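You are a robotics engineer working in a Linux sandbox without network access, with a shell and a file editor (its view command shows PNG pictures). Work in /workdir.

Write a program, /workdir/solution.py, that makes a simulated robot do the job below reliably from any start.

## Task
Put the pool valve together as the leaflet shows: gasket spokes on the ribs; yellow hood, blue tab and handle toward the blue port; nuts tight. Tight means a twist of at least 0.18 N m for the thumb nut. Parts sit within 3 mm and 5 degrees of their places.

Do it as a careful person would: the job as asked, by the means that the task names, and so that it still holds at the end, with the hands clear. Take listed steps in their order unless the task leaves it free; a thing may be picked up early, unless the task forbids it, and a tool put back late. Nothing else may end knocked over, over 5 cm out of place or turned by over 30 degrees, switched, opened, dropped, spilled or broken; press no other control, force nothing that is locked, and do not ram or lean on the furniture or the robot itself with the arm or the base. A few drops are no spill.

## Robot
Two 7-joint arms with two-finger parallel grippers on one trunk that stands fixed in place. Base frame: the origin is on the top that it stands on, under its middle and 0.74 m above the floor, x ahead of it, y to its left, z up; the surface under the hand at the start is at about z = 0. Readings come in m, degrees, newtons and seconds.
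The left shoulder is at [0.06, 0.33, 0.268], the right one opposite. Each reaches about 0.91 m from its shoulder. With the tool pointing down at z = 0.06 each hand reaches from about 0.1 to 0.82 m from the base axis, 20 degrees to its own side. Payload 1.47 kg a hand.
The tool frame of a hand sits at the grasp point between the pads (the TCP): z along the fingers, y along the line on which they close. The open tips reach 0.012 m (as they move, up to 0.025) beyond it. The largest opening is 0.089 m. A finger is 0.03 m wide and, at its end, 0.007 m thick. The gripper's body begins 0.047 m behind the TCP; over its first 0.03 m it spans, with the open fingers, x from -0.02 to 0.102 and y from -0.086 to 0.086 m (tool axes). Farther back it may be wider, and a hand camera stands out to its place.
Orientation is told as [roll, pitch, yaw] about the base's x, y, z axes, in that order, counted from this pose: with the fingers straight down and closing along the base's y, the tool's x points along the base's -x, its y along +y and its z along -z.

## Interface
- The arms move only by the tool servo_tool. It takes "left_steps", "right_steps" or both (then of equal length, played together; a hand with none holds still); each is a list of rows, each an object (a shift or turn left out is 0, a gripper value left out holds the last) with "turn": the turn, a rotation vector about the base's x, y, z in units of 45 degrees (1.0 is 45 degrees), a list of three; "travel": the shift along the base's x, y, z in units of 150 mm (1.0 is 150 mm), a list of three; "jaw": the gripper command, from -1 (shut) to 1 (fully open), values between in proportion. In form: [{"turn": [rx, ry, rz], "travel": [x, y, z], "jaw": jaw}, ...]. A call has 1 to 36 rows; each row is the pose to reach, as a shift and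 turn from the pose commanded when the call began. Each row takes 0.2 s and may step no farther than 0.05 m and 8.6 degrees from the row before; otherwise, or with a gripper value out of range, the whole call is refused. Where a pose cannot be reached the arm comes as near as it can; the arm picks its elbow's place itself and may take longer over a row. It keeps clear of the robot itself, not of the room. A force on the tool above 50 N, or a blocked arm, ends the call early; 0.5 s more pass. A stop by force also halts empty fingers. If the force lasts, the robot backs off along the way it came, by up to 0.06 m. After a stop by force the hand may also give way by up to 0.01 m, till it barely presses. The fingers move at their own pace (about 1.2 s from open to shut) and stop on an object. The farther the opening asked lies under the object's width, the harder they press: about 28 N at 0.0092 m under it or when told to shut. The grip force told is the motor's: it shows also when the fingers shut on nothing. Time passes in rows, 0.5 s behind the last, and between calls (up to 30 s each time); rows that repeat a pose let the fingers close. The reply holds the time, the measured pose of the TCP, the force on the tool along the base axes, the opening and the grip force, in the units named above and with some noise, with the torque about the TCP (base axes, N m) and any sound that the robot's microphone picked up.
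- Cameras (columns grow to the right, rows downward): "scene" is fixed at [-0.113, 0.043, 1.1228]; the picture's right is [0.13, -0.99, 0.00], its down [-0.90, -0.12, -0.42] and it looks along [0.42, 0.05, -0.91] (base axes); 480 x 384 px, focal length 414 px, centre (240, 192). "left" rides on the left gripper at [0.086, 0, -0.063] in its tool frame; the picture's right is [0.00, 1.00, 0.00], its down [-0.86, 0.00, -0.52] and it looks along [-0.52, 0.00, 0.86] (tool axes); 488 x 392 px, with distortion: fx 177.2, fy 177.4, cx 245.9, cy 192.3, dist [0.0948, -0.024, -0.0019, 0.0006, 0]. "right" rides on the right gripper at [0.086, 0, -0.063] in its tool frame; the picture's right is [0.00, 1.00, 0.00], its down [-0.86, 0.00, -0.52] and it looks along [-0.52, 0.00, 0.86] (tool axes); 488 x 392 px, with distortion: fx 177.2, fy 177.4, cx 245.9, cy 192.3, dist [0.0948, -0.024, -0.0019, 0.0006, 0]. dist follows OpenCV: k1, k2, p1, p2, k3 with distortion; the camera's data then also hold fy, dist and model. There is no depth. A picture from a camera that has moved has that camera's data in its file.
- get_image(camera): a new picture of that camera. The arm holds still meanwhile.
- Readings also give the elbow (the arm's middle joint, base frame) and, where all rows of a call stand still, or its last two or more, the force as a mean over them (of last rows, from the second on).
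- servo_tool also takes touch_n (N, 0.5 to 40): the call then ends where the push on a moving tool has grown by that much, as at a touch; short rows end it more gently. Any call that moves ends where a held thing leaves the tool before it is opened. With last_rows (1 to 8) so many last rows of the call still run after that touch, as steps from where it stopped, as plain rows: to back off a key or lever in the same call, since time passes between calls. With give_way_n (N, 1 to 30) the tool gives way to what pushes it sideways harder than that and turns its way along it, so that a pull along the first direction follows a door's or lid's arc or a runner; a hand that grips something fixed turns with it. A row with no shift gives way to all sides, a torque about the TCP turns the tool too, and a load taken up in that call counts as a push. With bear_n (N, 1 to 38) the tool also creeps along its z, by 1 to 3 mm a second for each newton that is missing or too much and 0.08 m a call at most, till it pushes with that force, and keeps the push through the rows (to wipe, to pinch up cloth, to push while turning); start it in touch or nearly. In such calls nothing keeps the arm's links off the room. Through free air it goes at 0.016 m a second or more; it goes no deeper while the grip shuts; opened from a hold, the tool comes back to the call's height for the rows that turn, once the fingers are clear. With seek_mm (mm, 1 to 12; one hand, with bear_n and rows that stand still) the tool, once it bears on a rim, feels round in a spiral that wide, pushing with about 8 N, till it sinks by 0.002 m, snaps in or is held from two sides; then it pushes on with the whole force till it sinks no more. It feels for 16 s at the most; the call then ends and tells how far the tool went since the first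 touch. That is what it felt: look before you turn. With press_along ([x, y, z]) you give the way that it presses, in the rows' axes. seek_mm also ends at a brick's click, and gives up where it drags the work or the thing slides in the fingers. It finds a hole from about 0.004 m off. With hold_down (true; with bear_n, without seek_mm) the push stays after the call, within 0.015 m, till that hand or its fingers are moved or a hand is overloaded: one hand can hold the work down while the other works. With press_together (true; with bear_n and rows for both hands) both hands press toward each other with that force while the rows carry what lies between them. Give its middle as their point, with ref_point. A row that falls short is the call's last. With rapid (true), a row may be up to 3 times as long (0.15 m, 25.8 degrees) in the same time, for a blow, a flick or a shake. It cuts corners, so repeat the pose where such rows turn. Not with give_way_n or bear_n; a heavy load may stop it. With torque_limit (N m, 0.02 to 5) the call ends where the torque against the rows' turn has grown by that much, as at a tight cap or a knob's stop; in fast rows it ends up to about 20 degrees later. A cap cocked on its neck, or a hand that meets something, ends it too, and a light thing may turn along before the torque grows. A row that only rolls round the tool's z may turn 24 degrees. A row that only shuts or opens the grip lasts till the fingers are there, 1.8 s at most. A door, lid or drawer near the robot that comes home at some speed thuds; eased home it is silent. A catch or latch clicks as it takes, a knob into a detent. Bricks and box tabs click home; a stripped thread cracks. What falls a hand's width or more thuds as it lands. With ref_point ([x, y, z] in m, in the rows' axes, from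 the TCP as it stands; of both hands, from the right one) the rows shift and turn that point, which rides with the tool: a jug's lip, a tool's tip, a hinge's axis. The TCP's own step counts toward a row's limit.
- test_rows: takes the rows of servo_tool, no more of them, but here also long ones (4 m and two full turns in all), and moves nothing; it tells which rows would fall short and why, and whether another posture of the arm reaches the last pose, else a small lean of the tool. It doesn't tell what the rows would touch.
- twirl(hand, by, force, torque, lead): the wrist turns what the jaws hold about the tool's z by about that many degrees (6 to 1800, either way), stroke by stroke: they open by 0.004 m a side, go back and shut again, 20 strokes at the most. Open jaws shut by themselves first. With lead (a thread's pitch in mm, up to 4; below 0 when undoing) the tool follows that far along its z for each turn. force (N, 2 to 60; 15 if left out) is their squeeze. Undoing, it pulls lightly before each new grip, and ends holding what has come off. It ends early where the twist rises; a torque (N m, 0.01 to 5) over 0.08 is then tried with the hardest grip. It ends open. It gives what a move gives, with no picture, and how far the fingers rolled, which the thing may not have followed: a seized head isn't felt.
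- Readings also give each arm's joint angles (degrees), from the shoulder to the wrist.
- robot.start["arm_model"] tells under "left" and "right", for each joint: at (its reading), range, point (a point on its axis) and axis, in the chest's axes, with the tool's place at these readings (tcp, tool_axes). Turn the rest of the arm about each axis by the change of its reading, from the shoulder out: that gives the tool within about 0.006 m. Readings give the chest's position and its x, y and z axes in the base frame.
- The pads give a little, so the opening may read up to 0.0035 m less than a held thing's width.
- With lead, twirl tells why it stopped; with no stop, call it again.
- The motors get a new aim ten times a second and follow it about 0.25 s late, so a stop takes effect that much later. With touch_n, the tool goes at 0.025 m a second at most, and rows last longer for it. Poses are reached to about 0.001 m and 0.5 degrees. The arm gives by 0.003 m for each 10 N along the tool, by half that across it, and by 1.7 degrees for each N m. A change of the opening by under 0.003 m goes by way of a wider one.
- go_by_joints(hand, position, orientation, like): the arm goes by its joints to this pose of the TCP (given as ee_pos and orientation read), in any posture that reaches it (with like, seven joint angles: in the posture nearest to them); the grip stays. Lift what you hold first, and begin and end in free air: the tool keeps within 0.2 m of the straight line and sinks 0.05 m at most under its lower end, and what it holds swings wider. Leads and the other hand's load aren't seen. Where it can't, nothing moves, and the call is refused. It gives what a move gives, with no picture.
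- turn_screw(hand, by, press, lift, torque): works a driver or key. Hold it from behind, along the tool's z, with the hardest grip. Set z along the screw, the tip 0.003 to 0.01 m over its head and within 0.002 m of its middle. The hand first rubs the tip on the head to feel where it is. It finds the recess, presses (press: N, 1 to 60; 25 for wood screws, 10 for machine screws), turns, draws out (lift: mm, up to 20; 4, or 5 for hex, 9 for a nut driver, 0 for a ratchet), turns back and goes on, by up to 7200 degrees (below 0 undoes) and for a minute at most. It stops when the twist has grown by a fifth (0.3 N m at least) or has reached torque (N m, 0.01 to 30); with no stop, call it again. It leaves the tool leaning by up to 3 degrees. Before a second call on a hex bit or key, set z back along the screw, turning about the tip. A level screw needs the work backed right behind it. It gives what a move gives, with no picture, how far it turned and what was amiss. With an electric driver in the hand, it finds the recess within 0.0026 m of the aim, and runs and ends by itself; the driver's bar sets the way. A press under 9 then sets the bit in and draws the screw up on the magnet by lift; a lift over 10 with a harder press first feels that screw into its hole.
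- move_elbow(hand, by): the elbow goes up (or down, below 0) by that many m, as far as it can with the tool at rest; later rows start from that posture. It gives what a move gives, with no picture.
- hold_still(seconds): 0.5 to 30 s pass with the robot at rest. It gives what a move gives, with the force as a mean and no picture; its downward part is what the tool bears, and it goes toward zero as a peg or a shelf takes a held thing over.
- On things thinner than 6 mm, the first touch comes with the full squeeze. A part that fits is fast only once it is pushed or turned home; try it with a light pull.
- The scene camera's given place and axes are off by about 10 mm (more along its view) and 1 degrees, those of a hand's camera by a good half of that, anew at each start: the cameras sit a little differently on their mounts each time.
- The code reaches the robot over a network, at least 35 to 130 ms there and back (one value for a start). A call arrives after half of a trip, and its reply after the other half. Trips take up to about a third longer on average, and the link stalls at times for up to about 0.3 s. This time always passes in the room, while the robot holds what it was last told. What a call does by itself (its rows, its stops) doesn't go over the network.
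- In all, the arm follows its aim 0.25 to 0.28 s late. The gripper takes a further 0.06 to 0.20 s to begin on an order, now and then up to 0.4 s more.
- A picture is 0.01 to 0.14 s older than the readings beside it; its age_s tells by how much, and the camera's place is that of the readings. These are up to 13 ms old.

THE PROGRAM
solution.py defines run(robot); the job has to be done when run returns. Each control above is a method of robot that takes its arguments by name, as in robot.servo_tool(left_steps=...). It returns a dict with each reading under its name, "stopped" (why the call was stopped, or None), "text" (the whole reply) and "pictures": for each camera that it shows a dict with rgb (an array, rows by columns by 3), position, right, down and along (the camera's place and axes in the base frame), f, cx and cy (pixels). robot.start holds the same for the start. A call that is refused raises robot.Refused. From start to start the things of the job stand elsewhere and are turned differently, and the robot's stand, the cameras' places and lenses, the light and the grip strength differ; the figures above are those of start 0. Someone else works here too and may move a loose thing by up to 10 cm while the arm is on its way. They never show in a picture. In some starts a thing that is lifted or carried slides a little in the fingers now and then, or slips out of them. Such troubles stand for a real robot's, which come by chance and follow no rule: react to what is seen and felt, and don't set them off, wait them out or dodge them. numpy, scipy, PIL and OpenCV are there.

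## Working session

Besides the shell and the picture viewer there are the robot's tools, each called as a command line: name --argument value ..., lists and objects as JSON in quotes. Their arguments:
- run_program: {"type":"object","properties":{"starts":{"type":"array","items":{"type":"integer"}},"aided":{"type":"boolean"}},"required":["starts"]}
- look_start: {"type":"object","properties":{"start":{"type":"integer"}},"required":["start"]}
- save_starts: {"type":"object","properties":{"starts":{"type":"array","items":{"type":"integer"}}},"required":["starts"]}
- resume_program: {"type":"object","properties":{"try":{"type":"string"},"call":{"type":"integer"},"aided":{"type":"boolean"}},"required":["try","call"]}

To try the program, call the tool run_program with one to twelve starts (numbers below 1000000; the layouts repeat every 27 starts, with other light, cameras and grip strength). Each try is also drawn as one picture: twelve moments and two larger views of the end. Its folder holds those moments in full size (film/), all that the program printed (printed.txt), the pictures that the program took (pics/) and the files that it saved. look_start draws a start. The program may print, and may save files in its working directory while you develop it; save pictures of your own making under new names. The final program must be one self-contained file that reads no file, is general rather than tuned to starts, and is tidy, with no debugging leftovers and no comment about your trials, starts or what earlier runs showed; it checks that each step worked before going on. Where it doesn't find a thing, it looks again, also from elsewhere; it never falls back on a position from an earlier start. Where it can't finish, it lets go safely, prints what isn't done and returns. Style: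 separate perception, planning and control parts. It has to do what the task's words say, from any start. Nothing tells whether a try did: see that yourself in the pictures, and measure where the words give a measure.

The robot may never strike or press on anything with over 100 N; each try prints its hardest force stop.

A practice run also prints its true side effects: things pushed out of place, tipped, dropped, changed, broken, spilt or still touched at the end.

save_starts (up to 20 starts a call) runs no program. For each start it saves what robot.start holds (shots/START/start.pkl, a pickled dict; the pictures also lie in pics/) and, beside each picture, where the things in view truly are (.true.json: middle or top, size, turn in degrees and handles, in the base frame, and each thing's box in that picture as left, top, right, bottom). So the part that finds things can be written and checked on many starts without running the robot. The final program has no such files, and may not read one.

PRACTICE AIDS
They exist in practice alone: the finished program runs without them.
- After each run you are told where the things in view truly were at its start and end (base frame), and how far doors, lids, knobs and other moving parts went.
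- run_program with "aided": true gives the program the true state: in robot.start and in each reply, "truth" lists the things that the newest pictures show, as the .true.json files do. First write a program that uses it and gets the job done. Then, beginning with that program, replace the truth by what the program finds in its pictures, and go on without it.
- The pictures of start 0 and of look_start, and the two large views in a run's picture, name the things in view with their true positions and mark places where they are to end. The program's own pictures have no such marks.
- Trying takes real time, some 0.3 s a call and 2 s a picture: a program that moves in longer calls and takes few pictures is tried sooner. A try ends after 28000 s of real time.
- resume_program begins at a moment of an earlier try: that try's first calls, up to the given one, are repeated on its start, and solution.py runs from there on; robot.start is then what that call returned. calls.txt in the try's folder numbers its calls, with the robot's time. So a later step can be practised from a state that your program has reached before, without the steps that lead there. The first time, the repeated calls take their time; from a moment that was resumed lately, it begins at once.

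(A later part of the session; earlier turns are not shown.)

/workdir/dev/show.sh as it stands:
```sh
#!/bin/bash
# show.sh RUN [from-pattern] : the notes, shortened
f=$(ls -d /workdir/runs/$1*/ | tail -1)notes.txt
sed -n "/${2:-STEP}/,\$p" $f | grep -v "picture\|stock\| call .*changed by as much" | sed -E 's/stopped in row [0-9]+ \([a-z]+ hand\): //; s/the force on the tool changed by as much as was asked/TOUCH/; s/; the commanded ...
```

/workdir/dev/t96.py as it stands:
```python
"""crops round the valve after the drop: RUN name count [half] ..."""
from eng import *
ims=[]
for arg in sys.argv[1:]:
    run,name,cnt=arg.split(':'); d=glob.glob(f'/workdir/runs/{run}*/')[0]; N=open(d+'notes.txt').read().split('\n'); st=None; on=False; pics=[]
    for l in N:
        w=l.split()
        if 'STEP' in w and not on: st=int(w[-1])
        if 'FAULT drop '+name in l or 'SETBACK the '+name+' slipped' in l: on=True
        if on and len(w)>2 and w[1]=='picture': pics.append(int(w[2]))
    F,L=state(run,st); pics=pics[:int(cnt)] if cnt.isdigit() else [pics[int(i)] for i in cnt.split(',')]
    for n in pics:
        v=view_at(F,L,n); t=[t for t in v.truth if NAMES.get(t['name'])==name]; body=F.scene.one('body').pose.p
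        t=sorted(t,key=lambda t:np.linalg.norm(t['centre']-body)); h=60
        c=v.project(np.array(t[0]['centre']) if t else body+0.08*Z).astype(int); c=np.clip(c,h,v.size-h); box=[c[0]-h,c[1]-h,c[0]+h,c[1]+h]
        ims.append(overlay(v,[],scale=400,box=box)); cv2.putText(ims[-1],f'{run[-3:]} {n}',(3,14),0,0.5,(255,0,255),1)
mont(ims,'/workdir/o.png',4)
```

```bash
cd /workdir && for r in 159:pin 161:washer 163:nut 166:handle; do echo "=== $r"; W=170 dev/show.sh 035_start${r%:*} "FAULT drop ${r#*:}" "travel\|insert\|settled\|File\|\^\^\|self\.\|_advance\|fitter\|before\|loose\|regard" | head -42; done; cd dev;  python3 t96.py 035_start159:pin:4 035_start161:washer:4 035_start163:nut:0,3,6,9 035_start166:handle:0,3,6,9
```

```text
=== 159:pin
 751.6 FAULT drop pin (355.7 48.7 204.2 y89.0 t91.3) 0.05618 | err [-136.5 318.6 186. ] true y-94 t90
 752.8 SETBACK let go on purpose 
 766.8 find pin [0.3635 0.0486 0.204 ] 0.6351 (391.7 21.5 9.3 y-170.9 t89.5) | err [0.5 0.2 -2.7] true y-176 t79
 766.8 SETBACK there is no way to take the pin as it seems to lie 
 779.4 find pin [0.3905 0.0292 0.0093] 0.5206 (391.6 20.7 9.7 y-170.5 t90.8) | err [0.3 -0.6 -2.4] true y-176 t79
 779.4 SETBACK there is no way to take the pin as it seems to lie 
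 790.6 find pin [0.3903 0.0284 0.0096] 0.4031 (392.3 20.7 9.5 y-171.2 t91.6) | err [1.1 -0.6 -2.7] true y-176 t79
 790.6 SETBACK there is no way to take the pin as it seems to lie 
 802.0 find pin [0.3911 0.0284 0.0093] 0.2974 (391.5 20.3 15.4 y-170.3 t89.5) | err [0.2 -1. 3.5] true y-176 t79
 813.0 find pin [0.34 0.1 0. ] 0.5299 (388.7 9.0 8.3 y-42.3 t91.0) | err [-6.5 -25.8 -3.9] true y-176 t79
 813.0 choose pin (388.7 9.0 8.3 y-42.3 t91.0) to_table_unturned 5.383 left (390.7 -0.1 29.1 y-30.0 t160.0) | err [-6.5 -25.8 -3.9] true y-176 t79
 820.2 track pin 0.2457 (387.7 28.2 8.1 y-161.1 t89.4) 1 | err [-4.8 6.5 -3.9] true y-176 t79
 820.2 SETBACK the pin is not where it was seen 
 833.3 find pin [0.3835 0.0032 0.0081] 0.3163 (391.8 21.0 8.4 y-161.6 t88.9) | err [-0.6 -0.6 -3.4] true y-176 t79
 844.2 find pin [0.34 0.1 0. ] 0.2487 (399.5 21.8 7.9 y139.6 t89.2) | err [14.5 -1.2 -4. ] true y-176 t79
 854.5 track pin 0.3648 (396.3 22.6 17.6 y160.4 t90.2) 1 | err [8.9 0.9 5.6] true y-176 t79
 870.3 find pin [0.45 0.096 0. ] 0.3615 (391.8 21.3 9.2 y-165.9 t87.6) | err [-0.1 -0.2 -2.4] true y-176 t79
 883.8 find pin [0.45 -0.134 0. ] 0.415 (390.5 23.3 8.0 y-166.0 t87.8) | err [-1.4 1.8 -3.7] true y-176 t79
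 883.8 choose pin (390.5 23.3 8.6 y-166.0 t87.8) to_seat 5.282 left (396.4 -0.6 29.9 y-76.0 t159.8) | err [-1.4 1.8 -3.1] true y-176 t79
 892.8 track pin 0.2057 (389.8 31.4 8.4 y-166.9 t90.0) 1 | err [-1.9 10. -3.6] true y-176 t79
 892.8 SETBACK the pin is not where it was seen 
 904.6 find pin [0.3886 0.0308 0.0089] 0.2175 (395.1 20.9 17.2 y-176.8 t89.1) | err [4.6 -0.3 5.3] true y-176 t79
 914.4 track pin 0.08494 (390.4 23.7 17.8 y-167.1 t89.1) 1 | err [-1.4 2.3 5.9] true y-176 t79
 929.5 find pin [0.34 0.1 0. ] 0.2891 (393.1 6.8 8.5 y2.1 t89.6) | err [3.4 -30. -3.4] true y-176 t79
 938.1 track pin 0.8601 (392.0 20.8 7.7 y-166.7 t90.1) 1 | err [0.2 -0.6 -4.3] true y-176 t79
 952.7 find pin [0.45 0.096 0. ] 0.2923 (391.7 21.6 9.2 y-166.0 t87.3) | err [-0.2 0.2 -2.5] true y-176 t79
 965.8 find pin [0.45 -0.134 0. ] 0.3205 (394.1 20.1 17.8 y-164.3 t91.8) | err [2. -1.3 5.5] true y-176 t79
 980.5 find pin [0.2 0.096 0. ] 0 
 994.5 find pin [0.2 -0.134 0. ] 0 
1008.0 find pin [0.45 0.326 0. ] 0 
1019.6 find pin [0.2 0.326 0. ] 0 
1031.7 find pin [0.45 -0.364 0. ] 0 
1040.3 find pin [0.2 -0.364 0. ] 0 
1052.7 find pin [0.45 0.556 0. ] 0 
1062.4 find pin [0.2 0.556 0. ] 0 (54.7 412.0 34.0 y-54.4 t90.5) | err [-341.6 378.5 21.9] true y-176 t79
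1076.5 find pin [0.3489 0.1 0.0528] 0.3156 (396.6 8.4 7.3 y17.3 t90.0) | err [8.9 -28. -4.7] true y-176 t79
1096.6 track pin 0.6949 (392.0 20.6 9.5 y-164.0 t90.9) 2 | err [-0.2 -0.9 -2.7] true y-176 t79
1096.6 choose pin (392.0 20.8 8.0 y-166.7 t90.1) to_seat 5.164 left (397.4 -2.3 30.3 y-76.7 t162.1) | err [0.2 -0.6 -4. ] true y-176 t79
1106.7 track pin 0.6411 (391.7 22.6 9.9 y-168.3 t81.4) 2 | err [0.2 1.1 -0.9] true y-176 t79
1106.7 SETBACK there is no way to take the pin as it seems to lie 
1118.8 find pin [0.3902 0.0301 0.0114] 0.1667 (393.1 21.3 7.6 y-176.0 t90.3) | err [2.5 0.1 -4.4] true y-176 t79
1129.6 find pin [0.34 0.1 0. ] 0.2914 (390.9 6.6 18.4 y3.0 t90.1) | err [1.3 -30.2 6.4] true y-176 t79
=== 161:washer
 301.2 FAULT drop washer (416.6 203.8 196.4 y-14.0 t0.7) 0.1324 | err [-42.4 -112.2 196.4] true y56 t0
 302.4 SETBACK let go on purpose 
 310.6 find washer [0.4166 0.2038 0.1994] 0.6005 (422.1 204.3 0.7 y1.5 t1.0) | err [0.2 0.3 0.7] true y47 t180
 310.6 SETBACK there is no way to take the washer as it seems to lie 
 323.7 find washer [0.4222 0.2043 0.0037] 0.4881 (422.3 204.3 0.8 y-11.9 t0.8) | err [0.3 0.3 0.8] true y47 t180
 336.6 track washer 0.5842 (422.2 204.1 0.0 y-1.3 t1.0) 2 | err [0.2 0.1 0. ] true y47 t180
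 347.7 find washer [0.34 0.1001 -0. ] 0.4585 (422.0 203.7 -0.3 y1.9 t0.7) | err [0. -0.3 -0.3] true y47 t180
 360.1 track washer 0.6004 (422.2 204.5 -0.3 y-0.1 t0.8) 2 | err [0.2 0.5 -0.3] true y47 t180
 360.1 SETBACK there is no way to take the washer as it seems to lie 
 374.1 find washer [0.4222 0.2045 0.0032] 0.3968 (422.2 204.7 -0.0 y5.5 t0.6) | err [0.2 0.7 -0. ] true y47 t180
 386.9 track washer 0.5714 (422.2 204.3 -0.4 y6.8 t1.0) 2 | err [0.2 0.3 -0.4] true y47 t180
 397.9 find washer [0.34 0.1001 -0. ] 0.3975 (422.1 203.1 0.8 y1.6 t0.4) | err [0.1 -0.9 0.8] true y47 t180
 410.6 track washer 0.6061 (422.0 204.5 -0.3 y2.2 t0.6) 2 | err [-0.1 0.5 -0.3] true y47 t180
 421.0 find washer [0.45 0.1 0. ] 0.3253 (423.0 204.5 0.4 y-12.5 t0.5) | err [1. 0.5 0.4] true y47 t180
 433.8 track washer 0.6403 (422.4 204.4 0.1 y0.1 t0.5) 2 | err [0.4 0.3 0.1] true y47 t180
 443.4 find washer [0.45 0.328 0. ] 0.4334 (421.3 205.0 -0.3 y-4.5 t1.1) | err [-0.6 1. -0.3] true y47 t180
 457.0 track washer 0.6002 (422.3 204.5 0.0 y1.5 t1.2) 2 | err [0.2 0.5 0. ] true y47 t180
 469.1 find washer [0.2 0.1 0. ] 0 (268.0 -100.0 0.0 y0.0 t0.0) | err [-154. -304. 0.] true y47 t180
 475.6 find washer [0.2 0.328 0. ] 0 
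 487.5 find washer [0.45 -0.128 0. ] 0.1169 (324.2 -145.1 8.3 y-0.1 t0.6) | err [-97.8 -349.1 8.3] true y47 t180
 499.8 find washer [0.45 0.556 0. ] 0 
 511.8 find washer [0.2 -0.128 0. ] 0.1339 (271.9 -81.4 7.5 y0.1 t0.7) | err [-150.1 -285.5 7.5] true y47 t180
 525.1 find washer [0.2 0.556 0. ] 0 
 537.8 find washer [0.45 -0.356 0. ] 0 
 545.6 find washer [0.2 -0.356 0. ] 0 
 558.2 find washer [0.3489 0.1 0.0528] 0.3732 (422.4 203.6 -1.4 y-1.5 t0.8) | err [0.4 -0.4 -1.4] true y47 t180
 571.2 track washer 0.5943 (422.4 204.4 -0.1 y5.5 t1.0) 2 | err [0.4 0.3 -0.1] true y47 t180
 571.2 SETBACK there is no way to take the washer as it seems to lie 
 585.4 find washer [0.4224 0.2043 0.0032] 0.2945 (422.1 204.3 0.4 y-0.2 t0.6) | err [0.2 0.3 0.4] true y47 t180
 598.3 track washer 0.6231 (422.4 204.3 0.4 y-0.1 t0.9) 2 | err [0.4 0.3 0.4] true y47 t180
 609.3 find washer [0.34 0.1001 -0. ] 0.2731 (422.7 203.7 0.8 y1.8 t0.6) | err [0.7 -0.4 0.8] true y47 t180
 622.1 track washer 0.6012 (422.4 204.3 -0.0 y0.4 t0.7) 2 | err [0.4 0.3 -0. ] true y47 t180
 632.5 find washer [0.45 0.1 0. ] 0.2712 (423.2 204.2 0.3 y-5.8 t0.6) | err [1.2 0.1 0.3] true y47 t180
 645.3 track washer 0.596 (422.1 204.3 -0.1 y3.1 t1.2) 2 | err [0. 0.3 -0.1] true y47 t180
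 655.0 find washer [0.45 0.328 0. ] 0.3508 (421.2 204.7 -0.5 y0.5 t0.7) | err [-0.8 0.7 -0.5] true y47 t180
 668.5 track washer 0.6082 (422.3 204.3 0.1 y5.7 t0.9) 2 | err [0.2 0.2 0.1] true y47 t180
 680.5 find washer [0.2 0.1 0. ] 0.107 (272.5 -102.8 6.6 y0.4 t1.2) | err [-149.6 -306.7 6.6] true y47 t180
 687.0 find washer [0.2 0.328 0. ] 0 
 697.8 Traceback (most recent call last):
 for pitch in (10, -10, 25) for turn in (60, 30, 100)])
 return [arm.look()]
 if _CLOCK[0] - _STEP[0] > globals().get('CAP', 330): raise SystemError('step too long')
=== 163:nut
 529.8 FAULT drop nut (392.6 -60.0 139.8 y72.9 t0.2) 0.08559 | err [120.6 288. 139.3] true y37 t0
 530.8 SETBACK let go on purpose 
 546.2 find nut [0.3926 -0.06 0.1483] 0.566 (497.0 -132.2 12.0 y-0.4 t89.8) | err [-0.1 1.3 0. ] true y-6 t90
 559.4 track nut 0.5895 (498.5 -131.9 12.5 y-5.1 t90.5) 2 | err [0.7 1.6 0.4] true y-6 t90
 559.4 choose nut (498.5 -131.9 12.8 y-5.1 t90.5) to_seat 10.2 right (496.4 -155.3 36.6 y84.9 t151.5) | err [0.7 1.6 0.7] true y-6 t90
 572.1 track nut 0.5866 (498.6 -132.3 12.2 y-6.2 t91.0) 4 | err [0.6 1.3 0. ] true y-6 t90
 584.0 at grip [-1.71 -14.14 24.71] TOUCH 
 586.7 SETBACK the fingers missed the nut 
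 589.2 choose nut (498.6 -132.3 12.9 y-6.2 t91.0) to_seat 11.54 right (495.4 -161.2 29.7 y83.8 t134.0) | err [0.6 1.3 0.7] true y-6 t90
 597.2 track nut 0.3601 (505.2 -130.2 11.6 y-25.6 t91.4) 2 | err [4.5 3.1 -0.6] true y-3 t90
 597.2 choose nut (505.2 -130.2 13.0 y-25.6 t91.4) to_seat 10.66 right (492.6 -156.6 29.6 y64.4 t133.6) | err [4.5 3.1 0.8] true y-3 t90
 609.4 track nut 0.3449 (498.7 -128.1 11.6 y-3.1 t92.3) 4 | err [1.3 4.4 -0.8] true y-3 t90
 609.4 choose nut (498.7 -128.1 13.3 y-3.1 t92.3) to_seat 10.64 right (497.2 -157.6 29.4 y86.9 t132.7) | err [1.3 4.4 0.9] true y-3 t90
 622.5 track nut 0.4001 (503.3 -129.7 11.8 y-20.5 t91.3) 4 | err [3.3 3.4 -0.4] true y-3 t90
 622.5 choose nut (503.3 -129.7 13.0 y-20.5 t91.3) to_seat 10.88 right (493.1 -157.0 29.6 y69.5 t133.7) | err [3.3 3.4 0.8] true y-3 t90
 637.0 track nut 0.3967 (503.0 -128.8 11.4 y-21.5 t92.2) 4 | err [2.9 4.3 -1. ] true y-3 t90
 649.6 at grip [-10.65 -28.88 30.85] TOUCH 
 652.6 SETBACK the fingers missed the nut 
 655.5 choose nut (503.0 -128.8 13.2 y-21.5 t92.2) to_seat 11.87 right (494.2 -151.3 36.4 y68.5 t149.8) | err [2.9 4.3 0.9] true y-3 t90
 665.5 track nut 0.463 (498.7 -131.8 13.1 y-2.8 t89.6) 2 | err [0.3 -0.3 1.2] true y-2 t90
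 665.5 choose nut (498.7 -131.8 13.1 y-2.8 t89.6) to_seat 11.21 right (497.6 -154.8 37.4 y87.2 t152.4) | err [0.3 -0.3 1.2] true y-2 t90
 678.9 track nut 0.4776 (498.3 -131.5 12.8 y-2.0 t89.5) 4 | err [-0.1 -0. 0.9] true y-2 t90
 691.8 at grip [-0.93 -13.55 24.57] TOUCH 
 694.8 SETBACK the fingers missed the nut 
 697.4 choose nut (498.3 -131.5 12.8 y-2.0 t89.5) to_seat 12.69 right (497.2 -160.2 30.4 y88.0 t135.5) | err [-0.1 -0. 0.9] true y-2 t90
 707.4 track nut 0.3417 (505.4 -128.4 11.6 y-24.4 t90.8) 2 | err [3.9 3.9 -0.5] true y-2 t90
 707.4 choose nut (505.4 -128.4 12.8 y-24.4 t90.8) to_seat 11.99 right (493.4 -154.8 29.7 y65.6 t134.2) | err [3.9 3.9 0.7] true y-2 t90
 722.5 track nut 0.3343 (503.1 -127.2 11.7 y-19.3 t91.4) 4 | err [2.3 4.7 -0.5] true y-2 t90
 731.4 at grip [-9.41 -30.56 30.8 ] TOUCH 
 734.4 SETBACK the fingers missed the nut 
 737.1 choose nut (503.1 -127.2 13.0 y-19.3 t91.4) to_seat 13.2 right (495.2 -149.7 36.5 y70.7 t150.6) | err [2.3 4.7 0.8] true y-2 t90
 746.3 track nut 0.4686 (499.6 -128.2 12.8 y-2.6 t88.7) 2 | err [0.2 0.3 1. ] true y-3 t90
 746.3 choose nut (499.6 -128.2 12.8 y-2.6 t88.7) to_seat 12.23 right (498.5 -150.9 37.5 y87.4 t153.3) | err [0.2 0.3 1. ] true y-3 t90
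 757.9 track nut 0.5053 (499.4 -127.5 12.3 y-3.3 t90.6) 4 | err [-0.1 1. 0.2] true y-3 t90
 767.2 at grip [-0.68 -13.45 24.87] TOUCH 
 770.3 SETBACK the fingers missed the nut 
 773.0 choose nut (499.4 -127.5 12.8 y-3.3 t90.6) to_seat 13.75 right (497.8 -156.4 29.8 y86.7 t134.4) | err [-0.1 1. 0.7] true y-3 t90
 782.6 track nut 0.3169 (500.5 -122.1 16.3 y-5.5 t105.7) 2 | err [0.7 5.7 2. ] true y-4 t90
 782.6 choose nut (500.5 -122.1 16.7 y-5.5 t105.7) to_seat 14.35 right (497.7 -150.9 33.6 y84.5 t136.3) | err [0.7 5.7 2.4] true y-4 t90
 797.1 track nut 0.3776 (500.6 -122.6 16.4 y-5.5 t103.0) 4 | err [0.8 5.1 2.5] true y-4 t90
 807.3 at grip [-1.66 -22.12 26.52] TOUCH 
 810.0 SETBACK the fingers missed the nut 
=== 166:handle
 686.7 FAULT drop handle (326.1 225.3 244.0 y-36.8 t33.1) 0.08904 | err [-60.7 99.2 98.5] true y-26 t46
 688.0 SETBACK let go on purpose 
 702.1 find handle [0.3613 0.2012 0.2255] 0.7863 (467.7 253.2 7.9 y-117.4 t13.6) | err [-3.2 -4.7 -14.5] true y-116 t179
 702.1 choose handle (467.7 253.2 18.9 y-117.4 t13.6) to_seat 1.554 left (470.7 263.4 46.2 y62.6 t166.4) | err [-3.2 -4.7 -3.4] true y-116 t179
 712.2 track handle 0.6043 (480.9 253.5 12.2 y-114.8 t89.0) 2 | err [15. -7.1 -16.5] true y-116 t179
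 712.2 choose handle (480.9 253.5 12.4 y-114.8 t89.0) to_other_hand 4.07 left (456.5 228.6 29.9 y-114.8 t178.9) | err [15. -7.1 -16.4] true y-116 t179
 724.5 track handle 0.5786 (459.5 263.0 12.6 y-114.2 t92.2) 4 | err [-13.1 5.3 -15.9] true y-116 t179
 724.5 choose handle (459.5 263.0 13.3 y-114.2 t92.2) to_other_hand 3.433 left (457.5 227.8 30.1 y65.8 t177.8) | err [-13.1 5.3 -15.2] true y-116 t179
 743.2 track handle 0.5591 (458.8 260.9 14.3 y-114.8 t92.7) 4 | err [-14.2 3.5 -16.3] true y-116 t179
 754.5 at grip [0.0875 0.4075 -0.2278] 
 756.0 clasp handle 0.0255 0.0228 [0.01 0.08 0.12] 
 759.0 SETBACK the fingers missed the handle 
 762.1 choose handle (458.8 260.9 17.8 y-114.8 t92.7) to_other_hand 4.511 left (434.6 166.8 30.4 y75.7 t176.5) | err [-14.2 3.5 -12.8] true y-116 t179
 771.9 track handle 0.886 (433.9 181.7 -0.4 y66.0 t8.0) 1 | err [1.6 7.2 -27.4] true y-114 t179
 771.9 choose handle (433.9 181.7 25.7 y66.0 t8.0) to_seat 1.397 left (432.3 174.0 53.9 y66.0 t172.0) | err [1.6 7.2 -1.2] true y-114 t179
 782.6 track handle 0.5276 (457.4 262.2 16.6 y-112.1 t96.7) 3 | err [-14.7 3.7 -12.8] true y-114 t179
 782.6 choose handle (457.4 262.2 17.2 y-112.1 t96.7) to_other_hand 4.475 left (438.7 166.9 30.5 y78.3 t173.2) | err [-14.7 3.7 -12.2] true y-114 t179
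 797.2 track handle 0.6657 (483.8 279.6 13.6 y-115.1 t18.7) 1 | err [14. 21.4 -4.9] true y-114 t179
 797.2 choose handle (483.8 279.6 13.6 y-115.1 t18.7) to_seat 2.16 left (472.1 261.2 50.8 y64.9 t161.3) | err [14. 21.4 -4.9] true y-114 t179
 809.4 track handle 0.6812 (482.2 258.1 20.5 y-114.6 t90.6) 1 | err [15.5 -2.4 -4. ] true y-114 t179
 809.4 choose handle (482.2 258.1 20.5 y-114.6 t90.6) to_other_hand 4.874 left (428.1 180.7 46.6 y-125.2 t174.4) | err [15.5 -2.4 -4. ] true y-114 t179
 832.9 track handle 0.5521 (458.8 263.4 12.1 y-114.5 t90.8) 3 | err [-15. 5.9 -16.2] true y-114 t179
 832.9 choose handle (458.8 263.4 12.8 y-114.5 t90.8) to_other_hand 4.474 left (434.9 170.1 30.9 y76.0 t178.9) | err [-15. 5.9 -15.5] true y-114 t179
 849.7 track handle 0.6806 (443.7 201.9 33.7 y66.2 t1.3) 1 | err [11.4 27.2 -0.3] true y-114 t179
 849.7 choose handle (443.7 201.9 35.5 y66.2 t1.3) to_seat 1.287 left (442.4 198.8 64.6 y66.2 t178.7) | err [11.4 27.2 1.5] true y-114 t179
 860.2 track handle 0.8129 (434.5 176.4 -6.9 y66.1 t7.8) 1 | err [2.5 1.8 -33.9] true y-114 t179
 860.2 choose handle (434.5 176.4 25.8 y66.1 t7.8) to_seat 1.537 left (430.1 170.0 54.0 y66.1 t172.2) | err [2.5 1.8 -1.3] true y-114 t179
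 871.3 track handle 0.5393 (459.2 263.3 12.7 y-115.0 t85.9) 3 | err [-14.9 6. -19.1] true y-114 t179
 871.3 choose handle (459.2 263.3 17.3 y-115.0 t85.9) to_other_hand 5.209 left (432.7 169.9 30.3 y75.5 t174.9) | err [-14.9 6. -14.5] true y-114 t179
 888.1 track handle 0.7684 (435.6 182.8 0.3 y67.6 t25.6) 1 | err [1.4 5.9 -12.4] true y-114 t179
 888.1 choose handle (435.6 182.8 9.2 y67.6 t25.6) to_seat 1.885 left (427.7 168.8 33.6 y-112.4 t154.4) | err [1.4 5.9 -3.6] true y-114 t179
 906.1 track handle 0.5617 (442.7 170.1 13.1 y65.5 t90.7) 3 | err [14.4 -6.4 -15.7] true y-114 t179
 906.1 choose handle (442.7 170.1 13.1 y65.5 t90.7) to_other_hand 4.46 left (466.7 263.5 30.3 y-104.0 t179.2) | err [14.4 -6.4 -15.7] true y-114 t179
 919.0 track handle 0.8003 (470.0 255.8 1.8 y-114.1 t19.2) 1 | err [0.6 -2.3 -15.7] true y-114 t179
 919.0 choose handle (470.0 255.8 11.3 y-114.1 t19.2) to_seat 1.736 left (474.9 268.1 37.4 y-114.1 t160.8) | err [0.6 -2.3 -6.2] true y-114 t179
 943.0 track handle 0.581 (467.8 251.4 4.8 y-114.0 t20.0) 3 | err [-1.3 -6.6 -12.1] true y-114 t179
 955.5 at grip [-0.2633 0.1838 0.3729] 
 956.9 clasp handle 0.0257 0.0252 [0.13 0.07 0.12] 
 962.8 final handle (291.0 259.6 175.1 y-90.3 t20.1) | err [-0.3 7.4 -27.5] true y-91 t161
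 968.8 final handle (290.3 250.1 149.3 y-89.8 t1.2) | err [0.6 -2.2 -28.6] true y-90 t179
 970.8 SETBACK the handle did not go in 
 975.5 final handle (290.0 250.9 179.6 y-90.5 t0.4) | err [-0.4 -1.4 -31.2] true y-90 t180
```

View /workdir/o.png

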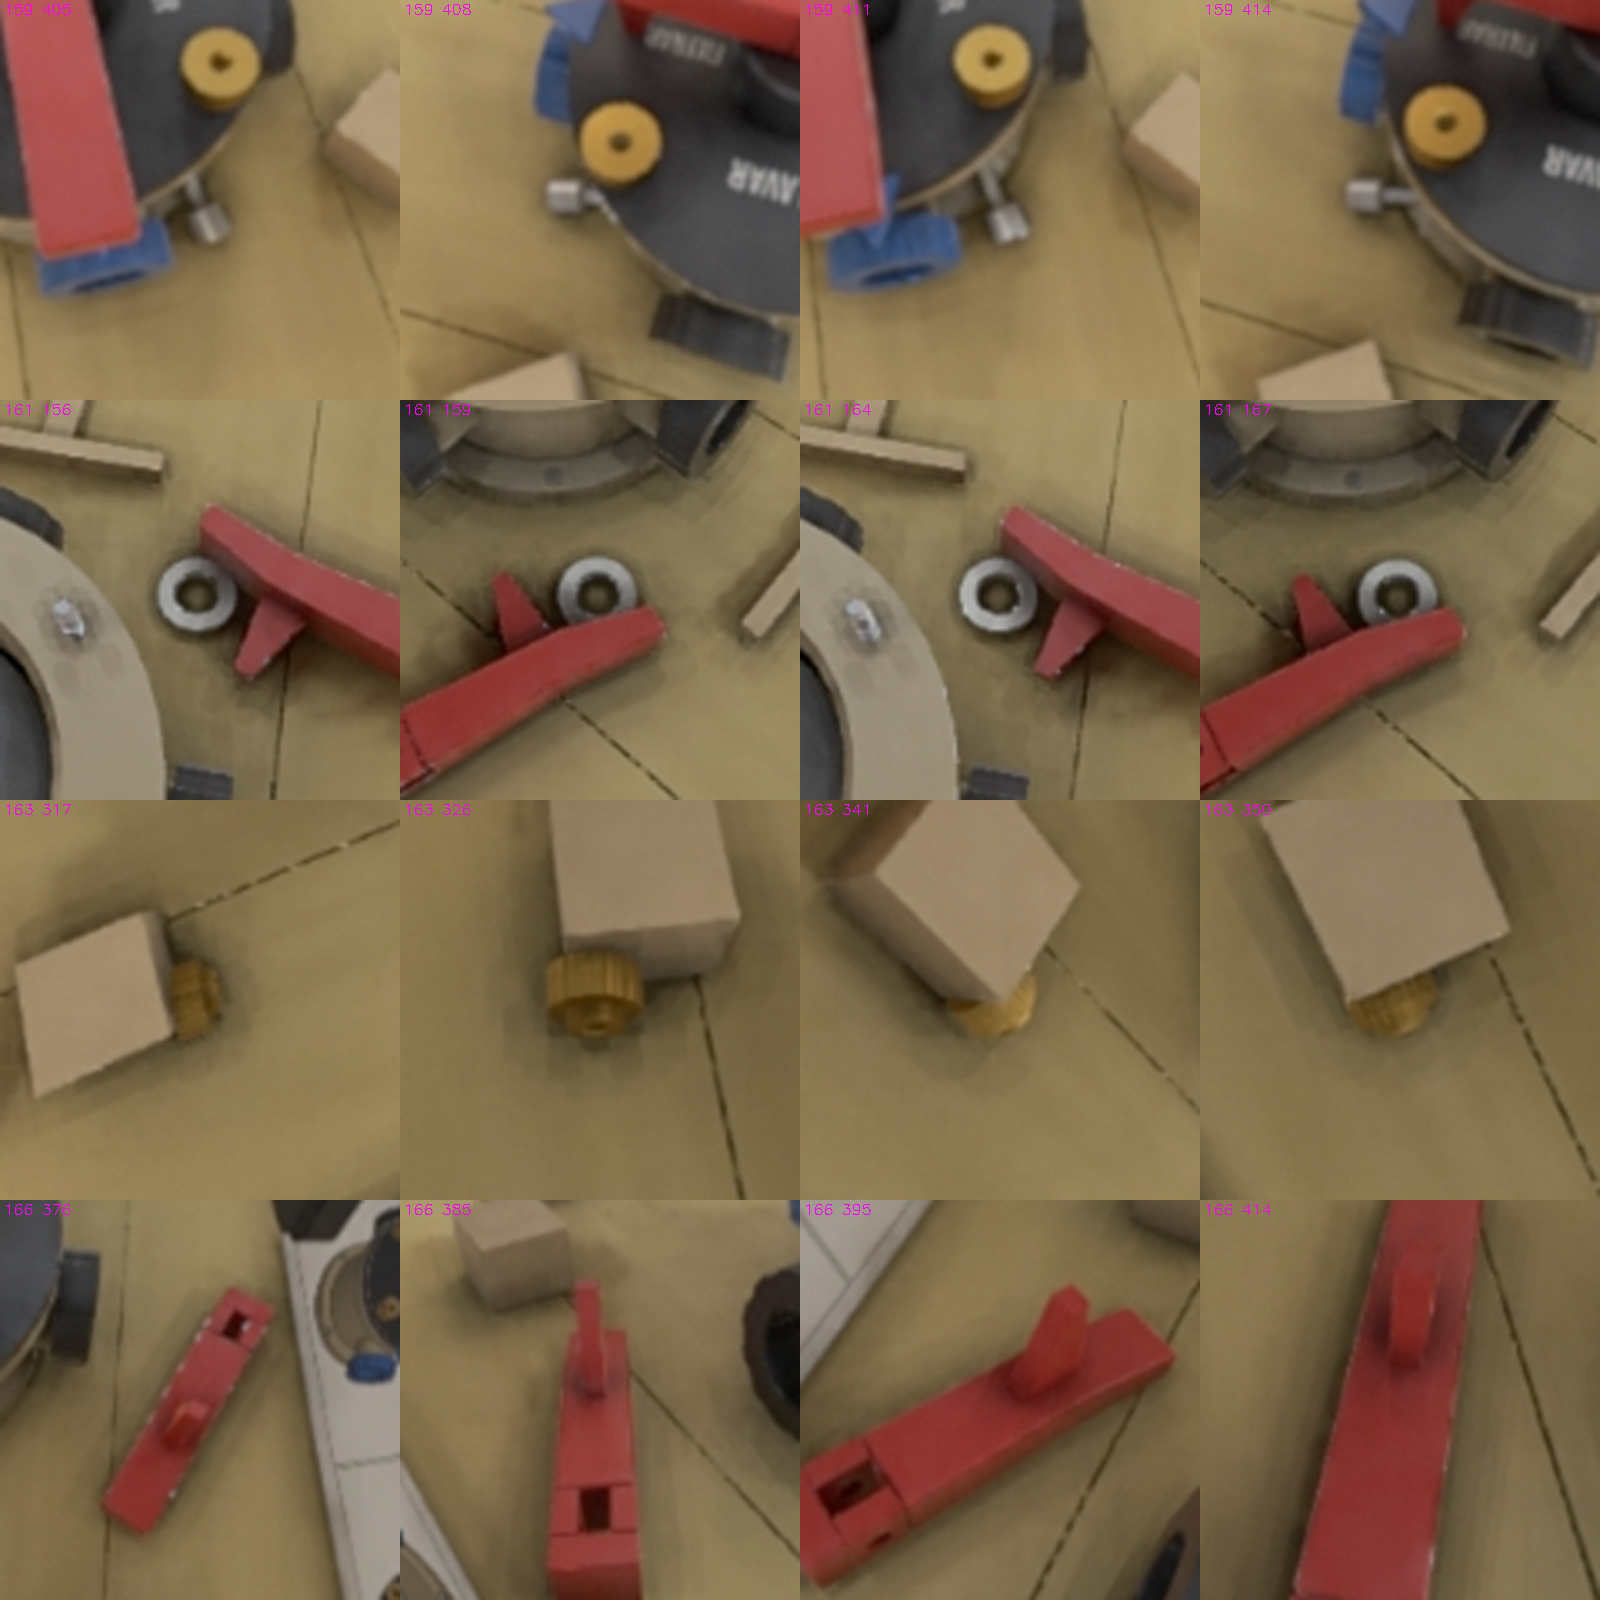

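```bash
cd /workdir && wc -l src/*.py && python3 dev/build.py final && wc -l solution.py && grep -n "note(\|traceback" solution.py | head; cat dev/build.py
```

```text
   222 src/a_geometry.py
   127 src/b_models.py
   221 src/c_view.py
   292 src/d_search.py
   186 src/e_scene.py
   215 src/f_reach.py
   362 src/g_plan.py
   136 src/h_arm.py
   209 src/i_workplace.py
   352 src/j_job.py
  2322 total
2306 lines
2305 solution.py
import glob,sys,re
src=''.join(open(f).read()+'\n' for f in sorted(glob.glob('/workdir/src/[a-z]_*.py')))
if 'final' in sys.argv:
    import ast
    lines=src.split('\n'); drop=set()
    for n in ast.walk(ast.parse(src)):
        if isinstance(n,ast.Expr) and isinstance(n.value,ast.Call) and getattr(n.value.func,'id','')=='note': drop|=set(range(n.lineno-1,n.end_lineno))
    src='\n'.join(l for i,l in enumerate(lines) if i not in drop).rstrip()+'\n'
else:
    for extra in sys.argv[1:]:
        if extra.startswith('resume='):
            run,call=extra[7:].split(':'); src+='RESUME=%r\n'%glob.glob(f'/workdir/runs/{run}*/state_{call}.pkl')[0]
        elif extra=='noscrew': src+='SKIP_SCREW=True\n'
        elif extra.startswith('cap='): src+='CAP=%s\n'%extra[4:]
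        elif extra.startswith('stop='): src+='STOP_AT=%s\n'%extra[5:]
        else: src+=open(extra).read()
    src+=open('/workdir/dev/devtail.py').read()
compile(src,'solution.py','exec'); open('/workdir/solution.py','w').write(src); print(len(src.split('\n')),'lines')
```

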